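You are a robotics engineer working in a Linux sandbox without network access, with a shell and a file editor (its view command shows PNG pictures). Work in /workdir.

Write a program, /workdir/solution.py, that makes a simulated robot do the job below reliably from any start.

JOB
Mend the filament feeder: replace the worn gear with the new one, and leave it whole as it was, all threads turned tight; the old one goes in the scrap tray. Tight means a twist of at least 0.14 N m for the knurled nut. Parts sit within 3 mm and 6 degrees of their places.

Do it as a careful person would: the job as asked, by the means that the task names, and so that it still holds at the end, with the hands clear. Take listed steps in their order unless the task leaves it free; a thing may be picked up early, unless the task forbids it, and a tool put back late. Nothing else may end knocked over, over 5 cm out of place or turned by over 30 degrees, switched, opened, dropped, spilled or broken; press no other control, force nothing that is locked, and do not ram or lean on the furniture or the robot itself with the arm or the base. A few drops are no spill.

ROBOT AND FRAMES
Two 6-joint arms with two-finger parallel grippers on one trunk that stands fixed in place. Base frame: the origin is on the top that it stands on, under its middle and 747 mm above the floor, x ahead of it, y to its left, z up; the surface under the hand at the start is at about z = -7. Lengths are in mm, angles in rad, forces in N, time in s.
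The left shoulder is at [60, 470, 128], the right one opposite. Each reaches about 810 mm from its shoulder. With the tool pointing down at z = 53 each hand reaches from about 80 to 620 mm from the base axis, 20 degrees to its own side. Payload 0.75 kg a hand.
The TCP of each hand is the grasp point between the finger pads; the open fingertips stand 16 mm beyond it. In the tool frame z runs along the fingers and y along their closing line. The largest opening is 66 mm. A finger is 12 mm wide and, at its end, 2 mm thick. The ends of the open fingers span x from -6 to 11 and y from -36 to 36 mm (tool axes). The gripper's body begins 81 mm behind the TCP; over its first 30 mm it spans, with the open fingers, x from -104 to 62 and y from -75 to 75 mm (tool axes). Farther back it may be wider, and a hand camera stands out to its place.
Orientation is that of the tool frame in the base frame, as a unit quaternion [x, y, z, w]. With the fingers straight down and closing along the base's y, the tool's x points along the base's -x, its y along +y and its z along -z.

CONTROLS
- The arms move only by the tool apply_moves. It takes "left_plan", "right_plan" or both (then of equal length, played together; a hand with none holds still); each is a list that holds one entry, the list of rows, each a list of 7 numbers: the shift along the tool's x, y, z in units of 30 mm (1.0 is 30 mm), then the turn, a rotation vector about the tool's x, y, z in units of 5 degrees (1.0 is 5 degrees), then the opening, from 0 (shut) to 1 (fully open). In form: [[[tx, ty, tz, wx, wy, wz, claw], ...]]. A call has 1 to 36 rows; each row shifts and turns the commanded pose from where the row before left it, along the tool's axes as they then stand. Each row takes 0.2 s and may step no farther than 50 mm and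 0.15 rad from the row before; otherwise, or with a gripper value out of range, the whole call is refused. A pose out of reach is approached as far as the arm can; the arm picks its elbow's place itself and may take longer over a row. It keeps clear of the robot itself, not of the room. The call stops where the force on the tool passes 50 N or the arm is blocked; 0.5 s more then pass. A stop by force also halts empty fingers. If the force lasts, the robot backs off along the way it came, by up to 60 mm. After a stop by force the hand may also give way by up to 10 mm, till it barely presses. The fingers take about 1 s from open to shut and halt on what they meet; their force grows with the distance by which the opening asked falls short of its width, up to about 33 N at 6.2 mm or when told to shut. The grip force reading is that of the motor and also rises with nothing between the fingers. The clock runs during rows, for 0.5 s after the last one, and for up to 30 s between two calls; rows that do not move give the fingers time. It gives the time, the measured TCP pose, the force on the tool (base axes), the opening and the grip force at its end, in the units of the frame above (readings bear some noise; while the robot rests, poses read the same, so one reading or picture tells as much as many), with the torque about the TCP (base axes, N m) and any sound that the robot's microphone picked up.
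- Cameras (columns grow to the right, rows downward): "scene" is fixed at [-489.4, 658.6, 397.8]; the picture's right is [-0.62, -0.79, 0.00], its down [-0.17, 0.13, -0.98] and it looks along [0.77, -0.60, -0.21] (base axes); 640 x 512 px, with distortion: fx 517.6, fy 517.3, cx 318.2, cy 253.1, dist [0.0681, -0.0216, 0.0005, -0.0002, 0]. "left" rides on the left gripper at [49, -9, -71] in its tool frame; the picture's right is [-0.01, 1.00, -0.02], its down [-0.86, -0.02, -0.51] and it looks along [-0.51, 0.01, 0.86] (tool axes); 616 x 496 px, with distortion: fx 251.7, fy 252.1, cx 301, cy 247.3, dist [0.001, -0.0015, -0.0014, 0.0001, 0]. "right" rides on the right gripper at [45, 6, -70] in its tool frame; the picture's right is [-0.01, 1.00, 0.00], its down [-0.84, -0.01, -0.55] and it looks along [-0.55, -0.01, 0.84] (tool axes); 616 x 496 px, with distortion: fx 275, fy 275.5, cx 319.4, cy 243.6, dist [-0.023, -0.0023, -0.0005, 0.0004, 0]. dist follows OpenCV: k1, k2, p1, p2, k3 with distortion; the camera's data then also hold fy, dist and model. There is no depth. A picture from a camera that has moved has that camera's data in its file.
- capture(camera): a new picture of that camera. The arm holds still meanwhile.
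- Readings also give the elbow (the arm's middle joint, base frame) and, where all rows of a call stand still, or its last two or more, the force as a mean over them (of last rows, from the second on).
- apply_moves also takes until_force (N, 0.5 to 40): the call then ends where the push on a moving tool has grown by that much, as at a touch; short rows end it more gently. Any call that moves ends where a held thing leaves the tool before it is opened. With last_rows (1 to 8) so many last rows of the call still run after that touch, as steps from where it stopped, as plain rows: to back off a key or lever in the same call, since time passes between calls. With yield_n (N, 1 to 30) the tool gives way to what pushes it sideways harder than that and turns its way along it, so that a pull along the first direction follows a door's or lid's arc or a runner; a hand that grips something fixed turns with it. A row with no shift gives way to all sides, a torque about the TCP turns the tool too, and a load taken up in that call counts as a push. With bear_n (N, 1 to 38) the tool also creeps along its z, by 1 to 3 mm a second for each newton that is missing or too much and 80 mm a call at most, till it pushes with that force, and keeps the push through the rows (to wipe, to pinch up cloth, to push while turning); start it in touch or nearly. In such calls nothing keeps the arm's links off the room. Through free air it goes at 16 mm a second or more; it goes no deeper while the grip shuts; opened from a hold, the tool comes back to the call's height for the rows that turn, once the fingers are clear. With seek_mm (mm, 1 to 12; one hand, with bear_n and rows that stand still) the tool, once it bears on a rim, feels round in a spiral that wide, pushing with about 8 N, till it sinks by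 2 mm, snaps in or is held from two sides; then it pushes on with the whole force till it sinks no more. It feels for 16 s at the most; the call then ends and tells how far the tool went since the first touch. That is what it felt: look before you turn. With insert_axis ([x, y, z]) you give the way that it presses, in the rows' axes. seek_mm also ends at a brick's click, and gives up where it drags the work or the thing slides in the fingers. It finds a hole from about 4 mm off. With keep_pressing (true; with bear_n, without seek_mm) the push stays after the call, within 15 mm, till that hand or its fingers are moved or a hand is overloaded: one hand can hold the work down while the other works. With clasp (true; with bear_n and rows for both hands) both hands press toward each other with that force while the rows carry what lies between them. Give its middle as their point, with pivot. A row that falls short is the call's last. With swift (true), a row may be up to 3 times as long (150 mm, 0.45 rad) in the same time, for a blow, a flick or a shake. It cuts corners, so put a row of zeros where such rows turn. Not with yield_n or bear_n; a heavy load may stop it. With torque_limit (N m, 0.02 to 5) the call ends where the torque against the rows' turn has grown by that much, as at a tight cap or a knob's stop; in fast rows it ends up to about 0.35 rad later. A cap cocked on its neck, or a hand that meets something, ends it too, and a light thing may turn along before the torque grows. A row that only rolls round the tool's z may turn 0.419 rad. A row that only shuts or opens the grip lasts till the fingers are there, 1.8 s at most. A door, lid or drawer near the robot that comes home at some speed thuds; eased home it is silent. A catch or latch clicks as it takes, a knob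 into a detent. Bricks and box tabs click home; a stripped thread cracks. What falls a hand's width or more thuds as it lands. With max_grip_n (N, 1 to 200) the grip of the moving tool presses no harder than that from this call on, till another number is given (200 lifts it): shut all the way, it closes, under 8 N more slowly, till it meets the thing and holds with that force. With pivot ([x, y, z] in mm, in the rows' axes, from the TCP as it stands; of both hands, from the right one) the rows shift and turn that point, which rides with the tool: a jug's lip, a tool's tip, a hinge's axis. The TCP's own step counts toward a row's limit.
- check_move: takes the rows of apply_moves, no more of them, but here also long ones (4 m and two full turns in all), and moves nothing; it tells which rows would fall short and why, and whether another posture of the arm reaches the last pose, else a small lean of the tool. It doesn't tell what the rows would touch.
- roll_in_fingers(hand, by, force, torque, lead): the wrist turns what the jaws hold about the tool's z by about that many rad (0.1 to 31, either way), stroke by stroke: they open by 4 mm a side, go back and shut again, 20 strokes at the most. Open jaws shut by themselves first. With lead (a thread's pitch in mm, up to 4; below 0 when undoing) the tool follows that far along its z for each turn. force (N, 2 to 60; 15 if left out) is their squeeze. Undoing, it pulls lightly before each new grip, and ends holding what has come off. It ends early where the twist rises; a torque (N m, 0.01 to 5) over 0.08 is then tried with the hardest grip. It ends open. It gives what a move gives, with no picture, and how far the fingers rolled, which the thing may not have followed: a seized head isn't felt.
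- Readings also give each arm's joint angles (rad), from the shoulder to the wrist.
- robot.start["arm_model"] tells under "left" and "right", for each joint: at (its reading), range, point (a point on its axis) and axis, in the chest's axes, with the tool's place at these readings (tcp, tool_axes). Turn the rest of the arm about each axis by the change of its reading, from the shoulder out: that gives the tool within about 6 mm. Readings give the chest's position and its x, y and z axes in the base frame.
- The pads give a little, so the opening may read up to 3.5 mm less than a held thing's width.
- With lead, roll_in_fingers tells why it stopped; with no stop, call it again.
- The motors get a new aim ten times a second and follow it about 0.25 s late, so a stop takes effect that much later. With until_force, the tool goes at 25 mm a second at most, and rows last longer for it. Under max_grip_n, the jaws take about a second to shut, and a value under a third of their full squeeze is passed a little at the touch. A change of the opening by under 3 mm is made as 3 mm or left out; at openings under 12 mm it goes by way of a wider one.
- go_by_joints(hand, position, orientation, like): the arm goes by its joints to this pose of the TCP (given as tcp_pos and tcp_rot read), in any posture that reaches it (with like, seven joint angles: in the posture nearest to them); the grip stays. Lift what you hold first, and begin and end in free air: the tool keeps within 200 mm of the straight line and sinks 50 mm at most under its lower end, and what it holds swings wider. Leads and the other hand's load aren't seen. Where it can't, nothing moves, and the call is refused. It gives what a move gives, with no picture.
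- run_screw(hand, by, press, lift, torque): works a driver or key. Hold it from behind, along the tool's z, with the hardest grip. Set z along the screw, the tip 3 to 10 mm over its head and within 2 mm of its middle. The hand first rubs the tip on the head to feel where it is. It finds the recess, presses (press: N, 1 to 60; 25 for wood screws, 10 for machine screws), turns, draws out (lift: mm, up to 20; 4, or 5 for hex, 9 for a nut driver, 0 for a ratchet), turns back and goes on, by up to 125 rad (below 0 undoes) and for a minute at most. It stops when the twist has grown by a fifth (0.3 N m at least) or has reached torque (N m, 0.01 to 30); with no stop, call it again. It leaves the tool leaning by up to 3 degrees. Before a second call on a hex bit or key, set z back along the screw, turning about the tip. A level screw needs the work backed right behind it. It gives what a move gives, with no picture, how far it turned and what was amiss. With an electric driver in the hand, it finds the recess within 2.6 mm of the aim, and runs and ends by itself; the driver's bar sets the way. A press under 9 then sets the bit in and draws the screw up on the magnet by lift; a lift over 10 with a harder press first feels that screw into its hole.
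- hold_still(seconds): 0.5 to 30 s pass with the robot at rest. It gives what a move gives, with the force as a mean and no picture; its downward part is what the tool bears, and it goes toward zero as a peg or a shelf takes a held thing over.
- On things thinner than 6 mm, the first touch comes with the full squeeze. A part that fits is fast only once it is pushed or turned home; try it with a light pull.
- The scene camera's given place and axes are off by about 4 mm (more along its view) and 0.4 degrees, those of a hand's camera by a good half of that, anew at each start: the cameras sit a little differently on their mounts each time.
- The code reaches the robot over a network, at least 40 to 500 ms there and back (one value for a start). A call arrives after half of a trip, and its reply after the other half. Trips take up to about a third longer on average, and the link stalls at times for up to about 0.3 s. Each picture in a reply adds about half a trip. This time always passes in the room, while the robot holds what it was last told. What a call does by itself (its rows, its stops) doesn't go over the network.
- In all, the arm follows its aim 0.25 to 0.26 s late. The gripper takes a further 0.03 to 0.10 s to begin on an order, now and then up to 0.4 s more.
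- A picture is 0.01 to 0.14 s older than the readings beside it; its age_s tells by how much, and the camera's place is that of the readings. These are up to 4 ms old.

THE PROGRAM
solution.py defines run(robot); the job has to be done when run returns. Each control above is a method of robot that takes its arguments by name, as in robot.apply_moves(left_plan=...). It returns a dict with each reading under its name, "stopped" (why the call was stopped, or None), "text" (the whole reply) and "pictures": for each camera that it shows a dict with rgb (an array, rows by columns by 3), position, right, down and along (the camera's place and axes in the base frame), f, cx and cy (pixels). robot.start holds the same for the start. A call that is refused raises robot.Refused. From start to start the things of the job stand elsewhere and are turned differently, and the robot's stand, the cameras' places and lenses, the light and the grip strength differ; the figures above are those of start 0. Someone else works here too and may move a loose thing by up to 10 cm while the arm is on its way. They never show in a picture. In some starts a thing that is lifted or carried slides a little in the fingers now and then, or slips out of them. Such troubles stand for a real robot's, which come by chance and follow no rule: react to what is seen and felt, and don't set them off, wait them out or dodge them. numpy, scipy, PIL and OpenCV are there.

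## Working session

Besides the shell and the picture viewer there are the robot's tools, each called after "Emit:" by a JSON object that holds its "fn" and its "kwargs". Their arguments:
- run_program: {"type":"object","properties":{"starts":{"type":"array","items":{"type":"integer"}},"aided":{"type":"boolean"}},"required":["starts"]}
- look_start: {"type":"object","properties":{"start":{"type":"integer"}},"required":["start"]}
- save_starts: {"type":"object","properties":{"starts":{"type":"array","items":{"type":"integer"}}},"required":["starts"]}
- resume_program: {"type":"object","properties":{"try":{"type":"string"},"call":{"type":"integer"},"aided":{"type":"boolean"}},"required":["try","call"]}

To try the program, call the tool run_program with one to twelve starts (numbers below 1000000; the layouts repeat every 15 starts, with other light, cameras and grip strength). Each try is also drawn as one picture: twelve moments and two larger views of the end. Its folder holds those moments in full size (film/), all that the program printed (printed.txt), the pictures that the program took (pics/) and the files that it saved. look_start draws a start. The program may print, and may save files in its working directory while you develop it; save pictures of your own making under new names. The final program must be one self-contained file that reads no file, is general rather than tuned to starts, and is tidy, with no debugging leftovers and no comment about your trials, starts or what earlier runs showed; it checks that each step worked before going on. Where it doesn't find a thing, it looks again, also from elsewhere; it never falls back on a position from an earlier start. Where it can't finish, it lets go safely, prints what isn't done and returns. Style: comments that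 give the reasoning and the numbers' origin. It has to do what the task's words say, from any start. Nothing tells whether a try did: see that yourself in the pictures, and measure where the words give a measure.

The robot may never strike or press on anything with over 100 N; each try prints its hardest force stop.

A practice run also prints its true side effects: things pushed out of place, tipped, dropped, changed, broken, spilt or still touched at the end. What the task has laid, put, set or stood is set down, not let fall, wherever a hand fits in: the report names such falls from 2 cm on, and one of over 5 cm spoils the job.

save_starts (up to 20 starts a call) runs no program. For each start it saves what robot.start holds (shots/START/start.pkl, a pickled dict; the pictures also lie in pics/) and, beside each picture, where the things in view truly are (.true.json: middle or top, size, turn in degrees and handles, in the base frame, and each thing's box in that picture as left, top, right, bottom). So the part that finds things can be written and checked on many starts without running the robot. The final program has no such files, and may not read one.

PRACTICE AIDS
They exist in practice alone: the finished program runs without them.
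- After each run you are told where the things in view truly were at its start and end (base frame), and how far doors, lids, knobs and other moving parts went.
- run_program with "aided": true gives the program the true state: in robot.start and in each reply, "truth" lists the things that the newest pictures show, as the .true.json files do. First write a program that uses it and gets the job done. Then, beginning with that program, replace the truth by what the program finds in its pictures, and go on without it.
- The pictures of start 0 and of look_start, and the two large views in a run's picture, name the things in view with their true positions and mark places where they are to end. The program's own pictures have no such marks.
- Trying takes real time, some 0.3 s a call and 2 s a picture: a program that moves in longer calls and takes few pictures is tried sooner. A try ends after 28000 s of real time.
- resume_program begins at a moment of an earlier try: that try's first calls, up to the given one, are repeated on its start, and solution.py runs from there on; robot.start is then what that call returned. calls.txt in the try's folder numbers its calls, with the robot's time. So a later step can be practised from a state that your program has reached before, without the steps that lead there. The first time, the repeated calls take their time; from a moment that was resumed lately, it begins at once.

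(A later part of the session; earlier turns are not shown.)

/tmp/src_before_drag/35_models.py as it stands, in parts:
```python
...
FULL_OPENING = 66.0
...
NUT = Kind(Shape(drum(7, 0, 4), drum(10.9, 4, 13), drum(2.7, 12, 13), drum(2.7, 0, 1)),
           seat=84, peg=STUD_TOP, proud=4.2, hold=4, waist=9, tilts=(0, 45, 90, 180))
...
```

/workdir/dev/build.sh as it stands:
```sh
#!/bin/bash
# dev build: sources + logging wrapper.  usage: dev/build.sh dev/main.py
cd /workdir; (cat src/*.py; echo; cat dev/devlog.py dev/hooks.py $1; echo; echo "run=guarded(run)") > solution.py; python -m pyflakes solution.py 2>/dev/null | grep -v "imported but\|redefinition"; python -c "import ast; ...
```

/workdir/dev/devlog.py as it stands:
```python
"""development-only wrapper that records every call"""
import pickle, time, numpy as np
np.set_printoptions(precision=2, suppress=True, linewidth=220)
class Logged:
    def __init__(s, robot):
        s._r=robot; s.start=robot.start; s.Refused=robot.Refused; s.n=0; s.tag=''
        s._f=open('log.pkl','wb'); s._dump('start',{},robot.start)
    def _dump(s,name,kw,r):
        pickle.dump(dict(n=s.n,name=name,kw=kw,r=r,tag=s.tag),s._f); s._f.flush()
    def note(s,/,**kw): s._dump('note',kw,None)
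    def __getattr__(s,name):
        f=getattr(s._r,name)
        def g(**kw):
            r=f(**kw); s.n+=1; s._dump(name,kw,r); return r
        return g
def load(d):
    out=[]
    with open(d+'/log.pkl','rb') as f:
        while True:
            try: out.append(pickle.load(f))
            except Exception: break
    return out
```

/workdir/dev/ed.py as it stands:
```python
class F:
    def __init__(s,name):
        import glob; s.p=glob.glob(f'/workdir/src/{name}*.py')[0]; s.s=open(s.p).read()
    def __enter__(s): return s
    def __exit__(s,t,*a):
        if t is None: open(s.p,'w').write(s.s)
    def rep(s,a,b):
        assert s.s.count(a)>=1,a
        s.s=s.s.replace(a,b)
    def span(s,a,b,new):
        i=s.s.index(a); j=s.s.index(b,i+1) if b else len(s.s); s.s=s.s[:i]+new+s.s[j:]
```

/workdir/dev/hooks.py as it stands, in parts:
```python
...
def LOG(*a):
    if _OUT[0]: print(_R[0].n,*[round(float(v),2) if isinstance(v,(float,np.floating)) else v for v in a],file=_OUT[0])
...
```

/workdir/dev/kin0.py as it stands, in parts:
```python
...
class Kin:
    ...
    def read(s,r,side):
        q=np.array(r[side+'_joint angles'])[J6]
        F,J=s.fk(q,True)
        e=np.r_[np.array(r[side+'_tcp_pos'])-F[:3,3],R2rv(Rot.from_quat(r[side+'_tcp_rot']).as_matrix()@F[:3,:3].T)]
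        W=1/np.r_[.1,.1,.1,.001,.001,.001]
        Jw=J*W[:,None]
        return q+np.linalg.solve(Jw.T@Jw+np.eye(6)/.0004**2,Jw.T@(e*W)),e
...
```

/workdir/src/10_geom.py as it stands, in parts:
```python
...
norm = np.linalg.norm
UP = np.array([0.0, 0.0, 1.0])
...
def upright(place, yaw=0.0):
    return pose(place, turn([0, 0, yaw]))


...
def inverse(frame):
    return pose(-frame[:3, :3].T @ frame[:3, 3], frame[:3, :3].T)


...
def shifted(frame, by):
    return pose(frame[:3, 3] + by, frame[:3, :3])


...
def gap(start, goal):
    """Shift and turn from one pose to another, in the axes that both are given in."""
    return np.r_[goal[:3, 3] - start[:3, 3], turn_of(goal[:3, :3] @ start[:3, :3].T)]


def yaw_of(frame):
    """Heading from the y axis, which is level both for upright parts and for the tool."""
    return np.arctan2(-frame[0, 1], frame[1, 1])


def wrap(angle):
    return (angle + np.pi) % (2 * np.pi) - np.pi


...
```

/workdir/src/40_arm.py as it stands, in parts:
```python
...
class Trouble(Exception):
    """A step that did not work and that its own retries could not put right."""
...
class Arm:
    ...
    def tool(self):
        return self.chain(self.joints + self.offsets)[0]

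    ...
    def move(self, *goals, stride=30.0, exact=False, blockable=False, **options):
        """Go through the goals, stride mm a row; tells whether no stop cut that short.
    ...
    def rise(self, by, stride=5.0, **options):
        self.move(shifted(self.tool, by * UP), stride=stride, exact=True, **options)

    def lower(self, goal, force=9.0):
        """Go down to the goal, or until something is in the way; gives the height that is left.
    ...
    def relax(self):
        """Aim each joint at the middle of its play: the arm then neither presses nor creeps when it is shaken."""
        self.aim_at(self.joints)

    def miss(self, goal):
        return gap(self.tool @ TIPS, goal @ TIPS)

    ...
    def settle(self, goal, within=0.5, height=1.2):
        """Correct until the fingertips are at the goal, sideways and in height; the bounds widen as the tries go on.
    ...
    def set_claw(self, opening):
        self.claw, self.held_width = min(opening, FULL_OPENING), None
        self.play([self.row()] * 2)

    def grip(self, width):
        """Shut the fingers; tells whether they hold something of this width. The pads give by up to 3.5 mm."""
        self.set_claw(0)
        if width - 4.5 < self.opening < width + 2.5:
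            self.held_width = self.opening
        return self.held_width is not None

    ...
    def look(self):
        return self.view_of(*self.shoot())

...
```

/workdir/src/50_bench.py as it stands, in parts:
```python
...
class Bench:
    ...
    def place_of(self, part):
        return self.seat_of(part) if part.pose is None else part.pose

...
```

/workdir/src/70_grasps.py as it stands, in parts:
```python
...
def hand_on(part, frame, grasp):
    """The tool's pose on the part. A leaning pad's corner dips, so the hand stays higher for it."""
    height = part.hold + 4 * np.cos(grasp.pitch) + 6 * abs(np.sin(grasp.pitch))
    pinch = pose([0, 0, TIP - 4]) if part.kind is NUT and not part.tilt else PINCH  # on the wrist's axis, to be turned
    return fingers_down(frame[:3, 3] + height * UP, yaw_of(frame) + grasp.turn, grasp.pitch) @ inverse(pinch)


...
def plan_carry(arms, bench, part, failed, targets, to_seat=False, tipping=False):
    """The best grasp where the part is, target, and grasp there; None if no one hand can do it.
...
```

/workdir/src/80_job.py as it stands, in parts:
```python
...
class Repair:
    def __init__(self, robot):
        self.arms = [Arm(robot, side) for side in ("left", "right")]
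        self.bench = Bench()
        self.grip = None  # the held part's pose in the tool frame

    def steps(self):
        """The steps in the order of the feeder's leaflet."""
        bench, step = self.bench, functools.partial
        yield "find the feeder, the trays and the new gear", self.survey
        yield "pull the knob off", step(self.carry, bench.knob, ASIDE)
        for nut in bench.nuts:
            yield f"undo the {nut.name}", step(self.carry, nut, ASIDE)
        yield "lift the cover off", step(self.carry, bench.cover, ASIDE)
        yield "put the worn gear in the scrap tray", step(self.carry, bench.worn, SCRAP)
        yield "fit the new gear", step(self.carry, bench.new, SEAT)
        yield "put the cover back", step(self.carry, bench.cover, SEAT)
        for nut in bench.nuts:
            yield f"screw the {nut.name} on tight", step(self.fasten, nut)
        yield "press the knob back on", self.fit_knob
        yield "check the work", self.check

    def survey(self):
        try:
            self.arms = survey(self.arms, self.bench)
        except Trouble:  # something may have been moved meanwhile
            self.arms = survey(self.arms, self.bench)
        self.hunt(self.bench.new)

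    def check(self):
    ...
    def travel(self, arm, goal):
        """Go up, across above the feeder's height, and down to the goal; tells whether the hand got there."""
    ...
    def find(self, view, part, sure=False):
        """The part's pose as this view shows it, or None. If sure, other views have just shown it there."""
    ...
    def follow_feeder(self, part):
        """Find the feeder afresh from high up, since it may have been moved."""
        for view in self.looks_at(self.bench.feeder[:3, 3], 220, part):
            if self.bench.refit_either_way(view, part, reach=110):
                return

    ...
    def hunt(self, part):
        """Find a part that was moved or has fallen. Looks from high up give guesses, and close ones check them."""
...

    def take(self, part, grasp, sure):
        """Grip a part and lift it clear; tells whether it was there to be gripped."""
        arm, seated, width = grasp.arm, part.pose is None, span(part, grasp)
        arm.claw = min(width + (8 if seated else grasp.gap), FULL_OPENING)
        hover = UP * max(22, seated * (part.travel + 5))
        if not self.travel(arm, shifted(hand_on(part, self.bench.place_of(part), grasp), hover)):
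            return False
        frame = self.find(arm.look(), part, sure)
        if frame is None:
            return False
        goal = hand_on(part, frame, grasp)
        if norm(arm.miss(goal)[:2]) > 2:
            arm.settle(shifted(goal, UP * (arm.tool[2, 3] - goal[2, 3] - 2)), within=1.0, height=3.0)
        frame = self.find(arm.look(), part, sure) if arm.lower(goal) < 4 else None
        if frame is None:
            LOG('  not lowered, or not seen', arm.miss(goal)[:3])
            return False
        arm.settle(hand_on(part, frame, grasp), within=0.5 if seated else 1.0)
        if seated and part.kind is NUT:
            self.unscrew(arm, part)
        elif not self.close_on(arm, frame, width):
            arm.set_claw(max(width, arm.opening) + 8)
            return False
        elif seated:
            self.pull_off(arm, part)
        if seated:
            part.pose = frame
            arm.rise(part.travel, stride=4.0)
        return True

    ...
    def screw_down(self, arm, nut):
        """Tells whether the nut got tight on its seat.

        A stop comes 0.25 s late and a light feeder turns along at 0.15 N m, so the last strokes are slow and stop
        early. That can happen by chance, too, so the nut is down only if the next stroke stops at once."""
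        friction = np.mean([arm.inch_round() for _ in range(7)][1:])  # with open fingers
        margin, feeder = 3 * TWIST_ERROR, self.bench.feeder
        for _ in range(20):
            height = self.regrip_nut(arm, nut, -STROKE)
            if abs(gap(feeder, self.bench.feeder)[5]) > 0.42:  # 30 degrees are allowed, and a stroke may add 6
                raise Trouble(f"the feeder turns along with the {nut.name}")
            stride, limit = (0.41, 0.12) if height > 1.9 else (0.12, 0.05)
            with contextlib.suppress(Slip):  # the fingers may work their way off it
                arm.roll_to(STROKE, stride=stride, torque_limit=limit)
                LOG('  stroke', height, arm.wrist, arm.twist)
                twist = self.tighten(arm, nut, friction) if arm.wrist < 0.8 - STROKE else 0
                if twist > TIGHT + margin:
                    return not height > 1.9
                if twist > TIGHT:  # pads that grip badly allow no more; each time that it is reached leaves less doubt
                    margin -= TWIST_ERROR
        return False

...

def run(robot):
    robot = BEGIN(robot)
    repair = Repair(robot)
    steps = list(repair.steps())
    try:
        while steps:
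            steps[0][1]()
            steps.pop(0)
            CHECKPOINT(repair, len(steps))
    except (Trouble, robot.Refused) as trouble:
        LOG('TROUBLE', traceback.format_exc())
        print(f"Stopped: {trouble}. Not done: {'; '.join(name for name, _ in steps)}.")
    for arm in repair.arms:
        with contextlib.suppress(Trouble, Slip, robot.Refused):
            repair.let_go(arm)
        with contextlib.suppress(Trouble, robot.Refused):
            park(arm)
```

```bash
cd /workdir && grep -E "DRAG|CAME|Trouble:|Error|hold MISSED|SLIP|thud|HUNT" runs/040*/out.txt | cut -c1-200; cat runs/040*/printed.txt | grep -i stopped; grep -E "tighten|stroke|  hold|holding|=== carry" runs/040_start174/out.txt | cut -c1-260 | tail -70
```

```text
runs/040_start174/out.txt:37 HUNT new gear [240.22 127.87 -12.28]
runs/040_start179/out.txt:37 HUNT new gear [ 111.41 -135.24   -2.97]
runs/040_start195/out.txt:37 HUNT new gear [291.17 102.66  -8.91]
runs/040_start196/out.txt:37 HUNT new gear [ 246.84 -147.54  -11.11]
runs/040_start197/out.txt:37 HUNT new gear [233.72 177.93  -7.48]
runs/040_start198/out.txt:37 HUNT new gear [262.49 262.19  -7.96]
runs/040_start199/out.txt:37 HUNT new gear [  39.3  -135.39  -11.03]
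runs/040_start199/out.txt:309 SLIP cover [148.14  95.81 103.17]
runs/040_start199/out.txt:499 HUNT cover [218.72 234.88 -10.63]
55 === carry knob aside 0
80 === carry first nut aside 0
161 === carry second nut aside 0
234 === carry cover aside 0
260 === carry worn gear in the scrap tray 0
296 === carry new gear on the feeder 0
328 === carry cover on the feeder 0
353 === carry first nut on the feeder 0
394   stroke 2.77 2.69 0.03
406   stroke 1.91 2.69 0.02
416   stroke 1.49 2.7 0.04
424   stroke 0.65 2.7 -0.01
433   stroke 0.35 2.53 -0.15
443   stroke -0.19 -2.65 -0.07
446   hold 11.6 (-38, -20, 54) [ 1.14  0.47  2.11 -0.04 -0.65  1.55] 3.4
454   holding [-34.79 -19.32  55.55] [ 2.7 -6.2 15.2]
466   tighten -0.0 0.23 -2.5 [0.1  0.19 0.21 0.23 0.25]
469 === carry second nut on the feeder 0
516   stroke 2.92 2.7 0.02
523   stroke 2.37 2.69 -0.0
534   stroke 1.71 2.69 0.0
543   stroke 1.02 2.69 0.04
551   stroke 0.46 2.18 -0.1
565   stroke 0.04 -2.61 -0.12
574   hold 13.1 (-38, -20, 54) [ 1.14  0.47  2.1  -0.04 -0.65  1.55] 3.46
582   holding [-35.72 -18.57  54.25] [ 2.1 -3.3 17. ]
591   tighten 0.0 0.2 -2.37 [0.07 0.14 0.16 0.2  0.17 0.21 0.22]
594 === carry knob on the feeder 0
```

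```bash
cd /workdir && grep -E "refit|tighten|stroke|  hold|holding|=== carry|draw" runs/040_start174/out.txt | cut -c1-160 | awk '$1>=80' | head -150; cat dev/tr.py
```

```text
80 === carry first nut aside 0
84   refit 0.65 [319.15 -70.72 -11.33] -49.48
86   refit 0.63 [318.82 -70.64 -12.54] -49.35
97   refit 0.63 [318.46 -70.87 -11.89] -49.38
102   refit 0.64 [318.18 -70.98 -12.07] -49.8
107   refit 0.62 [317.86 -70.96 -11.97] -49.64
116   refit 0.62 [317.74 -70.89 -11.76] -49.27
123   refit 0.63 [317.54 -71.08 -11.71] -49.71
132   refit 0.62 [317.52 -71.42 -12.02] -49.59
140   refit 0.63 [317.08 -71.86 -12.39] -50.21
147   draw first nut 11.94 [ 3.1  3.  -2. ] pop
148   refit 0.65 [317.6  -71.82 -11.49] -50.4
161 === carry second nut aside 0
165   refit 0.66 [317.97 -71.4  -12.12] -50.64
167   refit 0.65 [317.67 -71.35 -11.82] -50.61
172   refit 0.68 [317.74 -72.18 -12.17] -50.41
178   refit 0.61 [318.15 -72.17 -12.9 ] -50.75
183   refit 0.68 [318.47 -71.75 -12.52] -50.86
190   refit 0.68 [318.08 -72.52 -12.61] -50.52
195   draw second nut 0.37 [ -1.   -0.5 -10.4] pop
200   refit 0.68 [318.21 -72.28 -12.54] -50.41
207   draw second nut 1.6 [ -2.3  -4.9 -14. ] pop
213   refit 0.69 [317.47 -72.59 -12.53] -49.44
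220   draw second nut 10.18 [ 3.4  8.  -0.9] pop
221   refit 0.64 [317.18 -72.8  -13.21] -50.34
234 === carry cover aside 0
239   refit 0.69 [317.62 -71.84 -12.27] -50.22
241   refit 0.68 [317.26 -72.   -12.12] -50.11
246   draw cover 9.43 [ 2.6  3.7 -2. ] pop
247   refit 0.75 [317.64 -71.11 -12.23] -50.18
260 === carry worn gear in the scrap tray 0
264   refit 0.63 [318.28 -71.22 -12.42] -50.32
267   refit 0.59 [317.99 -71.35 -12.31] -50.17
276   draw worn gear 13.96 [ 2.7  4.2 -3.1] pop
277   refit 0.68 [319.89 -68.73 -12.27] -50.17
296 === carry new gear on the feeder 0
314   refit 0.61 [319.68 -68.74 -12.96] -50.09
328   refit 0.61 [320.17 -68.07 -12.94] -50.27
328 === carry cover on the feeder 0
341   refit 0.74 [320.92 -67.93 -11.82] -50.17
353   refit 0.68 [320.77 -66.28 -12.53] -50.12
353 === carry first nut on the feeder 0
366   refit 0.65 [321.01 -66.31 -12.71] -49.95
376   refit 0.57 [321.33 -66.96 -12.06] -50.35
388   refit 0.66 [320.8  -66.99 -12.57] -50.16
394   stroke 2.77 2.69 0.03
398   refit 0.65 [320.87 -67.23 -12.58] -50.81
406   stroke 1.91 2.69 0.02
410   refit 0.64 [320.08 -67.9  -12.57] -52.35
416   stroke 1.49 2.7 0.04
420   refit 0.64 [319.06 -69.23 -12.6 ] -52.9
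424   stroke 0.65 2.7 -0.01
428   refit 0.63 [318.57 -69.99 -12.47] -53.97
433   stroke 0.35 2.53 -0.15
437   refit 0.62 [325.49 -64.55 -12.41] -70.53
443   stroke -0.19 -2.65 -0.07
445   refit 0.6 [327.05 -62.73 -12.45] -73.64
446   hold 11.6 (-38, -20, 54) [ 1.14  0.47  2.11 -0.04 -0.65  1.55] 3.4
454   holding [-34.79 -19.32  55.55] [ 2.7 -6.2 15.2]
457   refit 0.61 [327.83 -63.56 -12.5 ] -73.69
460   refit 0.62 [327.72 -63.55 -12.44] -73.67
466   tighten -0.0 0.23 -2.5 [0.1  0.19 0.21 0.23 0.25]
469   refit 0.64 [328.35 -63.72 -12.45] -73.92
469 === carry second nut on the feeder 0
483   refit 0.67 [328.88 -62.68 -11.33] -73.72
498   refit 0.57 [328.26 -65.94 -12.92] -73.45
511   refit 0.63 [327.19 -64.23 -12.04] -73.5
516   stroke 2.92 2.7 0.02
520   refit 0.63 [327.01 -63.99 -11.57] -73.6
523   stroke 2.37 2.69 -0.0
527   refit 0.64 [326.63 -65.   -11.65] -73.15
534   stroke 1.71 2.69 0.0
538   refit 0.64 [326.12 -65.47 -11.81] -73.15
543   stroke 1.02 2.69 0.04
547   refit 0.63 [325.56 -65.46 -11.83] -72.91
551   stroke 0.46 2.18 -0.1
555   refit 0.64 [324.75 -65.26 -11.79] -73.21
565   stroke 0.04 -2.61 -0.12
567   refit 0.65 [324.55 -65.46 -11.61] -73.16
570   refit 0.66 [324.61 -65.48 -11.54] -73.07
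573   refit 0.66 [323.15 -65.89 -11.41] -75.54
574   hold 13.1 (-38, -20, 54) [ 1.14  0.47  2.1  -0.04 -0.65  1.55] 3.46
582   holding [-35.72 -18.57  54.25] [ 2.1 -3.3 17. ]
585   refit 0.64 [323.57 -65.96 -11.57] -75.51
591   tighten 0.0 0.2 -2.37 [0.07 0.14 0.16 0.2  0.17 0.21 0.22]
594   refit 0.65 [323.94 -66.19 -11.97] -75.81
594 === carry knob on the feeder 0
608   refit 0.64 [323.98 -66.3  -11.13] -75.8
622   refit 0.65 [323.32 -67.63 -11.7 ] -75.91
635   refit 0.71 [324.24 -66.79 -11.72] -75.88
# truth track of named things: tr.py run from to name...
import sys; sys.path.insert(0,'/workdir/dev')
from devlog import *
last={}
for e in load(sys.argv[1]):
    if int(sys.argv[2])<=e['n']<=int(sys.argv[3]) and e['r']:
        for w in sys.argv[4:]:
            cur=sorted((tuple(int(v) for v in t['centre']),int(t['yaw']),t['tilt']) for t in e['r'].get('truth',[]) if w in t['name'] and 'centre' in t)
            new=[c for c in cur if c not in last.get(w,[])]
            if new: print(e['n'],w,*new,end='; '); last[w]=cur+last.get(w,[])[:2]
print()
```

```bash
cd /workdir && cat src/40*
```

```text
# ---------------------------------------------------------------------------
# An arm: its kinematics, and moves that allow for the friction in its joints.
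# ---------------------------------------------------------------------------

class Trouble(Exception):
    """A step that did not work and that its own retries could not put right."""


class Slip(Exception):
    """What the fingers held has left them."""


JOINTS = [0, 1, 3, 4, 5, 6]  # the third of the seven readings belongs to no joint
# A joint stays put until its aim leads it by about this much (half the measured width of its hysteresis loop).
PLAY = np.array([1.5, 11.5, 5.0, 2.0, 2.0, 1.0]) / 1000
SAG = np.array([0, 5, -2, 0, 5, 0]) / 1000  # where the joints come to rest, beyond their command
# The joints' torque in N mm for each rad of lead, measured by pressing on the table.
STIFFNESS = np.array([100, 310, 305, 55, 107, 10]) * 1000
HAND = 200.0  # from the wrist to the TCP
REACH = 588.0  # from the shoulder to the wrist; the arm is straight, and hard to steer, at 606
MAX_ROWS = 36
LOST = 10.0  # the doubt about the aim after a stop: (5 mrad)^2, in units of what one move tells, (1.5 mrad)^2
TIPS = pose([0, 0, TIP])


class Arm:
    def __init__(self, robot, side):
        self.robot, self.side = robot, side
        model, chest = robot.start["arm_model"][side], np.array(robot.start["chest position"])
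        self.zero = np.array(model["at"])[JOINTS]
        self.limits = np.array(model["range"])[JOINTS]
        self.pivots = np.array(model["point"])[JOINTS] + chest
        self.axes = np.array(model["axis"])[JOINTS]
        self.axes /= norm(self.axes, axis=1, keepdims=True)
        self.tool_at_zero = pose_from_axes(model["tcp"] + chest, model["tool_axes"])
        self.sense = np.sign(self.axes[0, 2])  # the left arm counts its waist and rolls the other way
        self.shoulder = self.pivots[1]
        self.own = np.sign(self.shoulder[1])  # the sign of y on this arm's side
        self.offsets = np.zeros(6)  # true minus read joint angles, found by calibration
        self.claw, self.held_width, self.heard, self.parked = FULL_OPENING, None, "", False
        self.take_in(robot.start)
        # Rows are steps from the last command. The aim is where that would take the joints if nothing held them.
        self.aim = self.joints.copy()
        self.doubt = np.full(6, LOST)
        self.given_mount = inverse(self.chain(self.joints)[0]) @ camera_pose(robot.start["pictures"][side])
        self.mount = self.given_mount

    def chain(self, joints):
        """The tool's pose and its Jacobian."""
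        frame, axes, pivots = np.eye(4), [], []
        for axis, pivot, angle in zip(self.axes, self.pivots, joints - self.zero):
            axes.append(frame[:3, :3] @ axis)
            pivots.append(apply(frame, pivot))
            rotation = turn(axis * angle)
            frame = frame @ pose(pivot - rotation @ pivot, rotation)
        tool = frame @ self.tool_at_zero
        return tool, np.vstack([np.cross(axes, tool[:3, 3] - pivots).T, np.transpose(axes)])

    def azimuth(self, place):
        return np.arctan2(place[1] - self.shoulder[1], place[0] - self.shoulder[0])

    def stretch(self, frame):
        return norm(apply(frame, [0, 0, -HAND]) - self.shoulder)

    def solve(self, goal, near=None):
        """The readings at which the tool truly has this pose, or None if it is out of reach."""
        if near is None:
            out = self.azimuth(goal[:3, 3])
            lean = np.arctan2(goal[:3, 2] @ heading(out), -goal[2, 2])
            righted = turn(np.cross(UP, heading(out)) * lean) @ goal[:3, :3]
            near = np.array([self.sense * out, 0.3, 1.5 + 0.5 * lean, 0, 1.3 - 1.5 * lean,
                             self.sense * wrap(out - yaw_of(righted))])
        joints = near + self.offsets
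        lever = np.array([1, 1, 1, HAND, HAND, HAND])
        for _ in range(40):
            tool, jacobian = self.chain(joints)
            miss, jacobian = gap(tool, goal) * lever, jacobian * lever[:, None]
            if np.abs(miss).max() < 0.01:
                joints = joints - self.offsets
                inside = (joints > self.limits[:, 0] + 0.1) & (joints < self.limits[:, 1] - 0.05)
                return joints if inside.all() else None
            step = np.linalg.solve(jacobian.T @ jacobian + np.eye(6), jacobian.T @ miss)
            joints = joints + step * min(1, 0.4 / np.abs(step).max())
        return None

    def solve_leaning(self, frame, near):
        """The same for this place, with the fingers swung outward as far as it takes to reach it."""
        axis = np.cross(heading(self.azimuth(frame[:3, 3])), UP)
        for lean in np.arange(0, 0.9, 0.01):
            leaning = pose(frame[:3, 3], turn(axis * lean) @ frame[:3, :3])
            joints = self.solve(leaning, near) if self.stretch(leaning) < REACH else None
            if joints is not None:
                return joints
        raise Trouble(f"the {self.side} arm can't reach {np.round(frame[:3, 3])}")

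    def take_in(self, reply):
        """Keep a reply's readings. The angles are rounded to 1 mrad; the TCP reading refines them."""
        self.reply = reply
        joints = np.array(reply[self.side + "_joint angles"])[JOINTS]
        tool, jacobian = self.chain(joints)
        read = pose(reply[self.side + "_tcp_pos"], Rotation.from_quat(reply[self.side + "_tcp_rot"]).as_matrix())
        trust = 1 / np.array([0.1, 0.1, 0.1, 0.001, 0.001, 0.001])
        jacobian = jacobian * trust[:, None]
        self.joints = joints + np.linalg.solve(jacobian.T @ jacobian + np.eye(6) / 0.0004 ** 2,
                                               jacobian.T @ (gap(tool, read) * trust))
        self.opening = reply[self.side + "_opening"]
        self.force = np.array(reply[self.side + "_ft_force"])
        self.twist = -read[:3, 2] @ reply[self.side + "_wrist_torque"]

    @property
    def tool(self):
        return self.chain(self.joints + self.offsets)[0]

    @property
    def heard_snap(self):
        """A push fit snaps as it goes home, and pops as it comes off."""
        return self.heard.rfind("snap") > self.heard.rfind("pop")

    def line(self, start, goal, stride):
        """Poses from start to goal: straight, or in an arc if that would pass close by the trunk.

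        The hand turns the way that keeps its wrist off the end stop."""
        ends = [self.azimuth(f[:3, 3]) + wrap(yaw_of(f) - self.azimuth(f[:3, 3])) for f in (start, goal)]
        spin = ends[1] - ends[0]
        lean = turn_of(start[:3, :3].T @ turn([0, 0, -spin]) @ goal[:3, :3])
        count = int(np.ceil(max(norm(goal[:3, 3] - start[:3, 3]) / stride, (abs(spin) + norm(lean)) / 0.11, 1)))
        places = np.linspace(start[:3, 3], goal[:3, 3], count + 1)
        x, y = (places[:, :2] - POLE).T
        radius, angle = np.hypot(x, y), np.arctan2(y, x)
        if radius.min() < min(radius[0], radius[-1], 190) - 5:
            radius, angle = np.linspace(radius[0], radius[-1], count + 1), np.linspace(angle[0], angle[-1], count + 1)
            places[:, :2] = POLE + np.transpose(radius * [np.cos(angle), np.sin(angle)])
        return [pose(place, turn([0, 0, t * spin]) @ start[:3, :3] @ turn(t * lean))
                for place, t in zip(places, np.linspace(0, 1, count + 1))][1:]

    def plan(self, goals, stride):
        path, start = [self.joints], self.tool
        for goal in goals:
            for frame in self.line(start, goal, stride):
                path.append(self.solve_leaning(frame, path[-1]))
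            start = goal
        return path

    def rows_for(self, aims):
        frames = [self.chain(self.aim)[0]]
        for before, aim in zip([self.aim] + aims, aims):
            step = gap(frames[-1], self.chain(aim)[0])
            count = 1 + int(max(norm(step[:3]) / 45, norm(step[3:]) / 0.135))  # a row may take 50 mm and 0.15 rad
            frames += [self.chain(joints)[0] for joints in np.linspace(before, aim, count + 1)[1:]]
        return [self.row(step_of(inverse(a) @ b)) for a, b in zip(frames, frames[1:])]

    def row(self, step=(0, 0, 0, 0, 0, 0)):
        units = [30.0] * 3 + [np.radians(5)] * 3
        return [float(v) for v in np.divide(step, units)] + [float(self.claw / FULL_OPENING)]

    def play(self, rows, **options):
        """Run rows; tells whether all of them were carried out as given."""
        self.parked = False
        for first in range(0, len(rows), MAX_ROWS):
            reply = self.robot.apply_moves(**{self.side + "_plan": [rows[first:first + MAX_ROWS]]}, **options)
            self.take_in(reply)
            self.heard += str(reply.get("heard", ""))
            cut_short = reply["stopped"] or any("approached as far" in key for key in reply)
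            LOG_PLAY(self, reply)
            if cut_short:
                self.aim, self.doubt = self.joints + SAG, np.full(6, LOST)  # a stop takes the command back to the tool
            if self.held_width and self.opening < self.held_width - 5:
                self.held_width = None
                raise Slip
            if cut_short:
                return False
        return True

    def move(self, *goals, stride=30.0, exact=False, blockable=False, **options):
        """Go through the goals, stride mm a row; tells whether no stop cut that short.

        An exact move aims each joint ahead by its play, the way that it has to go."""
        path = self.plan(goals, stride)
        lead, aims, rest = self.aim - self.joints, [], self.joints
        for joints in path[1:]:
            moving = np.abs(joints - rest) > 0.0006
            lead, rest = np.where(moving, np.sign(joints - rest) * PLAY, lead), np.where(moving, joints, rest)
            aims.append(joints + lead.clip(-PLAY, PLAY) * exact)
        if not self.aim_at(*aims, **options):
            return False
        if not blockable or abs(self.miss(goals[-1])[2]) < 2:
            self.learn_aim(path[0], slowly=exact)
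        return True

    def learn_aim(self, before, slowly=True, shaken=False):
        """Correct the aim after a move in free air, by a Kalman filter for each joint.

        A joint that slid slowly along trails by its whole play, a shaken one by nothing, and none by much more."""
        moved, lead = self.joints - before, self.aim - self.joints
        self.doubt = self.doubt + 5 * norm(moved[:5]) + 0.2
        gain = (slowly & (np.abs(moved) > 0.0015) | shaken) * self.doubt / (self.doubt + 1)
        lead += gain * (np.where(shaken, 0, np.sign(moved) * PLAY) - lead)
        self.aim, self.doubt = self.joints + lead.clip(-PLAY - 0.003, PLAY + 0.003), self.doubt * (1 - gain)

    def swing_to(self, joints):
        """Go by the joints, where a straight line would take the wrist through its dead point."""
        tool, self.parked = self.chain(joints)[0], False
        self.take_in(self.robot.go_by_joints(hand=self.side, position=tool[:3, 3].tolist(),
                                             orientation=Rotation.from_matrix(tool[:3, :3]).as_quat().tolist(),
                                             like=np.insert(joints, 2, 0).tolist()))
        self.aim, self.doubt = self.joints + (joints + SAG - self.joints).clip(-PLAY, PLAY), np.full(6, LOST)
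        LOG('  swung', self.joints, joints, self.reply['stopped'])

    def rise(self, by, stride=5.0, **options):
        self.move(shifted(self.tool, by * UP), stride=stride, exact=True, **options)

    def lower(self, goal, force=9.0):
        """Go down to the goal, or until something is in the way; gives the height that is left.

        The joints' friction alone can stop a move, so a stop counts only if a second go gets no farther."""
        if self.tool[2, 3] - goal[2, 3] > 26:
            self.move(shifted(goal, 18 * UP), stride=5.0, exact=True, until_force=force + 3)
        for _ in range(6):
            before = self.tool[2, 3]
            arrived = self.move(goal, stride=2.0, exact=True, blockable=True, until_force=force)
            if arrived or before - self.tool[2, 3] < 1.5:
                break
        return self.tool[2, 3] - goal[2, 3]

    def lead_for(self, force):
        """How far the aim has to lead for the fingertips to press with this force, friction included."""
        tool, jacobian = self.chain(self.joints + self.offsets)
        lead = jacobian.T @ np.r_[force, np.cross(tool[:3, 2] * TIP, force)] / STIFFNESS
        return lead + (3 * lead).clip(-PLAY, PLAY)

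    def press(self, force, at=None):
        """Press or pull on something fixed, where the fingertips are or else at the given pose's place.

        A command that just lay beyond the thing would also drag it sideways."""
        drift = np.zeros(6) if at is None else self.miss(at) * [1, 1, 0, 0, 0, 0]
        back = np.linalg.solve(self.chain(self.joints)[1], drift)
        self.aim_at(*np.linspace(self.aim, self.joints + back + self.lead_for(force), 5)[1:])

    def aim_at(self, *aims, **options):
        rows, self.aim = self.rows_for(list(aims)), aims[-1]
        return self.play(rows, **options)

    def relax(self):
        """Aim each joint at the middle of its play: the arm then neither presses nor creeps when it is shaken."""
        self.aim_at(self.joints)

    def miss(self, goal):
        return gap(self.tool @ TIPS, goal @ TIPS)

    def wrist_step(self, x, y, yaw):
        """The step of the joints that shifts and turns the fingertips by this little, using the wrist alone."""
        tool, jacobian = self.chain(self.joints + self.offsets)
        sideways = jacobian[:2, 3:] + np.cross(jacobian[3:, 3:].T, tool[:3, 2] * TIP).T[:2]
        return np.r_[0, 0, 0, np.linalg.solve(np.vstack([sideways, jacobian[5, 3:]]), [x, y, yaw])]

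    def trim(self, miss):
        """Take out a small sideways miss with the wrist. A dying wiggle frees it from its friction."""
        before, step, shaken = self.joints, self.wrist_step(*miss[[0, 1, 5]]), np.array([0, 0, 0, 1, 1, 0], bool)
        self.aim_at(*(before + step + shaken * mrad / 1000 for mrad in (7, -6, 5, -4, 3, 0)))
        self.learn_aim(before, shaken=shaken)

    def settle(self, goal, within=0.5, height=1.2):
        """Correct until the fingertips are at the goal, sideways and in height; the bounds widen as the tries go on.

        The big joints move in jerks of about a millimetre, so the last 3.5 mm are left to the wrist."""
        trimmed, unloaded = False, self.force[2]
        for slack in np.linspace(1, 2, 12):
            miss = self.miss(goal)
            held_up = miss[2] < 0 and self.force[2] > unloaded + 12
            if not held_up and (norm(miss[:2]) > 3.5 or abs(miss[2]) > height * slack or norm(miss[3:]) > 0.03 * slack):
                self.move(goal, stride=0.7, exact=True)
                trimmed = False
            elif trimmed and norm(miss[:2]) < within * slack or norm(miss[:2]) > 8:
                break
            else:
                self.trim(miss)
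                trimmed = True
        LOG('    settle', round((slack - 1) * 11), self.miss(goal)[:3])

    @property
    def wrist(self):
        return self.sense * self.joints[5]

    def roll_to(self, wrist, stride=0.41, **options):
        """Turn the last joint alone; a positive turn tightens."""
        by = wrist - self.wrist
        count = int(abs(by) / stride) + 1
        self.aim = self.aim + np.r_[0, 0, 0, 0, 0, self.sense * by]
        return self.play([self.row([0, 0, 0, 0, 0, by / count])] * count, **options)

    def inch_round(self):
        """Tighten by a small step; gives the twist as read, which includes the joint's own friction."""
        self.roll_to(self.wrist + 0.04)
        return self.twist

    def set_claw(self, opening):
        self.claw, self.held_width = min(opening, FULL_OPENING), None
        self.play([self.row()] * 2)

    def grip(self, width):
        """Shut the fingers; tells whether they hold something of this width. The pads give by up to 3.5 mm."""
        self.set_claw(0)
        if width - 4.5 < self.opening < width + 2.5:
            self.held_width = self.opening
        return self.held_width is not None

    def seek(self, goal):
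        """Feel for a hole: press lightly and draw growing rings round the goal. Tells whether the hand sank."""
        height, angles = self.tool[2, 3], np.linspace(0, 2 * np.pi, 13)
        middle = self.joints + self.wrist_step(*self.miss(goal)[[0, 1, 5]]) + self.lead_for(-5 * UP)
        ring = np.array([self.wrist_step(np.cos(angle), np.sin(angle), np.sin(3 * angle) / 100) for angle in angles])
        for radius in (1.0, 1.8, 2.6, 3.4):  # rubbing, the part trails the ring by a millimetre or so
            self.aim_at(middle, *(middle + radius * ring), middle)
            LOG('    ring', radius, height - self.tool[2, 3], self.miss(goal)[:2], self.force)
            if height - self.tool[2, 3] > 1.5:
                return True
        return False

    def view_of(self, picture, joints, opening):
        tool = self.chain(joints + self.offsets)[0]
        view = View(picture, tool @ self.mount)
        view.hidden = view.outline(fingers(round(opening), 75), tool)
        return view

    def shoot(self):
        return self.robot.capture(camera=self.side)["pictures"][self.side], self.joints, self.opening

    def look(self):
        return self.view_of(*self.shoot())

    def find_mount(self, pictures):
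        """The camera's given place is some 2.5 mm off; the open fingers in its pictures tell the true one."""
        tool, shape = fingers_down([0, 0, 0], 0), fingers(FULL_OPENING, 40)
        views = [View(picture, tool @ self.given_mount) for picture in pictures]
        guess = pose(np.median([search(view, shape, tool, 8)[0][:3, 3] for view in views], 0), tool[:3, :3])
        found, support = fit_pose(views, shape, guess, [4, 4, 4, 0.004, 0.004, 0.004], FAR)
        if support < 0.4:
            raise Trouble(f"the {self.side} camera does not show the fingers clearly")
        self.mount = inverse(found) @ views[0].camera
```

```bash
cd /workdir && cat > /tmp/e8.py <<'EOF'
exec(open('/workdir/dev/ed.py').read())
with F('80') as f:
    f.rep('''        self.grip = None  # the held part's pose in the tool frame
''','''        self.grip = None  # the held part's pose in the tool frame
        self.first_yaw = None  # the feeder's, before the work
''')
    f.rep('''        yield "press the knob back on"''','''        yield "straighten the feeder", self.straighten
        yield "press the knob back on"''')
    f.rep('''        self.hunt(self.bench.new)
''','''        self.first_yaw = yaw_of(self.bench.feeder)
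        self.hunt(self.bench.new)
''')
    f.span('''    def take(self, part, grasp, sure):''','''        if seated and part.kind is NUT:
            self.unscrew''','''    def reach_for(self, part, grasp, sure):
        """Bring the open fingers round a part. Gives its pose, or None if it isn't there."""
        arm, seated = grasp.arm, part.pose is None
        arm.claw = min(span(part, grasp) + (8 if seated else grasp.gap), FULL_OPENING)
        hover = UP * max(22, seated * (part.travel + 5))
        if not self.travel(arm, shifted(hand_on(part, self.bench.place_of(part), grasp), hover)):
            return None
        frame = self.find(arm.look(), part, sure)
        if frame is None:
            return None
        goal = hand_on(part, frame, grasp)
        if norm(arm.miss(goal)[:2]) > 2:
            arm.settle(shifted(goal, UP * (arm.tool[2, 3] - goal[2, 3] - 2)), within=1.0, height=3.0)
        frame = self.find(arm.look(), part, sure) if arm.lower(goal) < 4 else None
        LOG('  reached', frame is not None, arm.miss(goal)[:3])
        if frame is not None:
            arm.settle(hand_on(part, frame, grasp), within=0.5 if seated else 1.0)
        return frame

    def take(self, part, grasp, sure):
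        """Grip a part and lift it clear; tells whether it was there to be gripped."""
        arm, seated, width = grasp.arm, part.pose is None, span(part, grasp)
        frame = self.reach_for(part, grasp, sure)
        if frame is None:
            return False
''')
    f.rep("> 0.42:  # 30 degrees are allowed, and a stroke may add 6\n","> 0.6:  # its foot's corners have then swung 50 mm\n")
    f.rep("(0.41, 0.12) if height > 1.9 else (0.12, 0.05)","(0.41, 0.12) if height > 1.9 else (0.08, 0.05)")
    f.rep('''

def run(robot):''','''
    def straighten(self):
        """If the nuts have taken the feeder round by over 10 degrees, turn it back by its cover."""
        bench, cover = self.bench, self.bench.cover
        for _ in range(3):
            straight = upright(bench.feeder[:3, 3], self.first_yaw)
            if abs(gap(bench.feeder, straight)[5]) < np.radians(10):
                return
            plan = plan_carry(self.arms, bench, cover, [], [(straight @ cover.seat, 0)], to_seat=True)
            if plan is not None and self.reach_for(cover, plan.start, sure=True) is not None:
                arm = plan.start.arm
                with contextlib.suppress(Slip):
                    if arm.grip(cover.width):
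                        arm.move(straight @ inverse(bench.feeder) @ arm.tool, stride=1.5, exact=True, blockable=True)
                        arm.relax()
                        bench.feeder = straight
                arm.set_claw(cover.width + 8)
                arm.rise(30)
                LOG('STRAIGHTENED', arm.force)
            self.follow_feeder(cover)
        if abs(wrap(yaw_of(bench.feeder) - self.first_yaw)) > np.radians(30):
            raise Trouble("the feeder could not be turned back")


def run(robot):''')
EOF
python /tmp/e8.py && dev/build.sh && cat dev/hooks.py | head -60; sed -n 1,40p dev/inject.py; grep -n "CHECK\|checkpoint" -i runs/040_start174/out.txt | head; ls runs/040_start174
```

```text
import sys, traceback
_R=[None]; _OUT=[None]
def LOG(*a):
    if _OUT[0]: print(_R[0].n,*[round(float(v),2) if isinstance(v,(float,np.floating)) else v for v in a],file=_OUT[0])
def begin(robot):
    _R[0]=robot=Logged(robot); _OUT[0]=open('out.txt','w',buffering=1); return robot
BEGIN=begin
def LOG_PLAY(a,r):
    st=r['stopped'] or ''; ex={k:v for k,v in r.items() if 'approached' in k or k=='heard'}
    if ex or st and not any(w in st for w in('as much as was asked','it sank')): LOG('    !',a.side,st[:110],ex)
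def LOG_PLAN(part,plans):
    if not plans: return LOG('  no plan')
    c,a,t,b=min(plans,key=lambda p:p[0]); LOG('  plan',c,a.arm.side,a.pitch,round(np.degrees(a.turn)),round(np.degrees(b.turn)),t[:3,3],'t',a.arm.reply['time'])
def CHECKPOINT(rp,left):
    b=rp.bench; LOG('CHECKPOINT',left)
    pickle.dump(dict(left=left,arms=[{k:v for k,v in vars(a).items() if k!='robot'} for a in rp.arms],poses=[(p.pose,p.tilt) for p in b.parts],size=b.size,
        bench={k:(tuple(v) if isinstance(v,tuple) else v) for k,v in vars(b).items() if isinstance(v,(np.ndarray,tuple,float))}),open(f'ck{_R[0].n}.pkl','wb'))
def restore(robot,f):
    d=pickle.load(open('/workdir/runs/'+f,'rb')); rp=Repair.__new__(Repair); rp.grip=None; b=rp.bench=Bench(); b.resize(d['size']); rp.arms=[]
    for k,v in d['bench'].items(): setattr(b,k,Tray(*v) if 'tray' in k else v)
    for p,q in zip(b.parts,d['poses']): p.pose,p.tilt=q[0],{1:90,2:180}.get(q[1],q[1])
    for v in d['arms']: a=Arm.__new__(Arm); vars(a).update(v); a.robot=robot; rp.arms.append(a)
    return rp,d['left']
def guarded(f):
    def g(robot):
        try: f(robot)
        except Exception: LOG('CRASH',traceback.format_exc()); print('CRASH')
    return g
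# dev: drop parts on their way, to exercise the recovery
_rng=[None]; _drops=collections.Counter()
_take0=Repair.take
def _take(self,part,grasp,sure):
    ok=_take0(self,part,grasp,sure); arm=grasp.arm
    if _rng[0] is None: _rng[0]=np.random.default_rng(int(abs(self.bench.feeder[0,3])*1000))
    if ok and _drops[part.name]<1 and _rng[0].random()<P_DROP:
        _drops[part.name]+=1
        arm.rise(max(self.bench.table+140-arm.tool[2,3],1),stride=12.)
        c=self.bench.feeder[:3,3]; d=arm.tool[:3,3]-c; d[2]=0
        if norm(d)<60: d=next(self.bench.free_spots(part,[arm]))[0][:3,3]-arm.tool[:3,3]; d[2]=0
        else: d=-d
        t=_rng[0].uniform(0.1,0.9); arm.move(shifted(arm.tool,d*t),stride=16.)
        arm.set_claw(arm.opening+10); arm.set_claw(0); LOG('INJECTED DROP',part.name,t); raise Slip
    return ok
Repair.take=_take
_hunt0=Repair.hunt
def _hunt(self,part):
    try: _hunt0(self,part)
    finally:
        a=self.arm_at_work; r=a.robot.capture(camera=a.side)
        LOG('HUNTED',part.name,part.tilt,None if part.pose is None else part.pose[:3,3],[(np.round(t['centre']),t['yaw'],t['tilt']) for t in r['truth'] if part.name.split()[-1] in t['name'] and 'centre' in t])
Repair.hunt=_hunt
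P_DROP=0.3
5:55 CHECKPOINT 11
25:80 CHECKPOINT 10
67:161 CHECKPOINT 9
112:234 CHECKPOINT 8
130:260 CHECKPOINT 7
152:296 CHECKPOINT 6
167:328 CHECKPOINT 5
181:353 CHECKPOINT 4
239:469 CHECKPOINT 3
298:594 CHECKPOINT 2
calls.txt
ck161.pkl
ck234.pkl
ck260.pkl
ck296.pkl
ck328.pkl
ck353.pkl
ck469.pkl
ck55.pkl
ck594.pkl
ck631.pkl
ck638.pkl
ck80.pkl
film
film.png
log.pkl
out.txt
pics
printed.txt
solution.py
```

```bash
cd /workdir && grep -l "restore(" dev/*.py; cat dev/resume*.py 2>/dev/null | head -40; sed -n 590,597p runs/040_start174/calls.txt | cut -c1-150
```

```text
dev/exp_k.py
dev/hold1.py
dev/hold2.py
dev/hooks.py
dev/look1.py
dev/viz.py
590 1285.3 s go_by_joints
591 1286.7 s apply_moves
592 1288.2 s apply_moves
593 1290.1 s apply_moves
594 1290.5 s capture
595 1293.4 s apply_moves
596 1298.3 s apply_moves
597 1303.1 s apply_moves
```

```bash
cd /workdir && cat > dev/inject3.py <<'EOF'
# dev: make straighten() work twice, there and back
_st0=Repair.straighten
def _st(self):
    y=self.first_yaw
    for d in (0.4*(-1)**int(abs(self.bench.feeder[0,3])),0):
        self.first_yaw=y+d; _st0(self); LOG('STRAIGHT',np.degrees(self.first_yaw),np.degrees(yaw_of(self.bench.feeder)),self.bench.feeder[:3,3])
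Repair.straighten=_st
EOF
dev/build.sh dev/inject3.py
```

```text
(no output)
```

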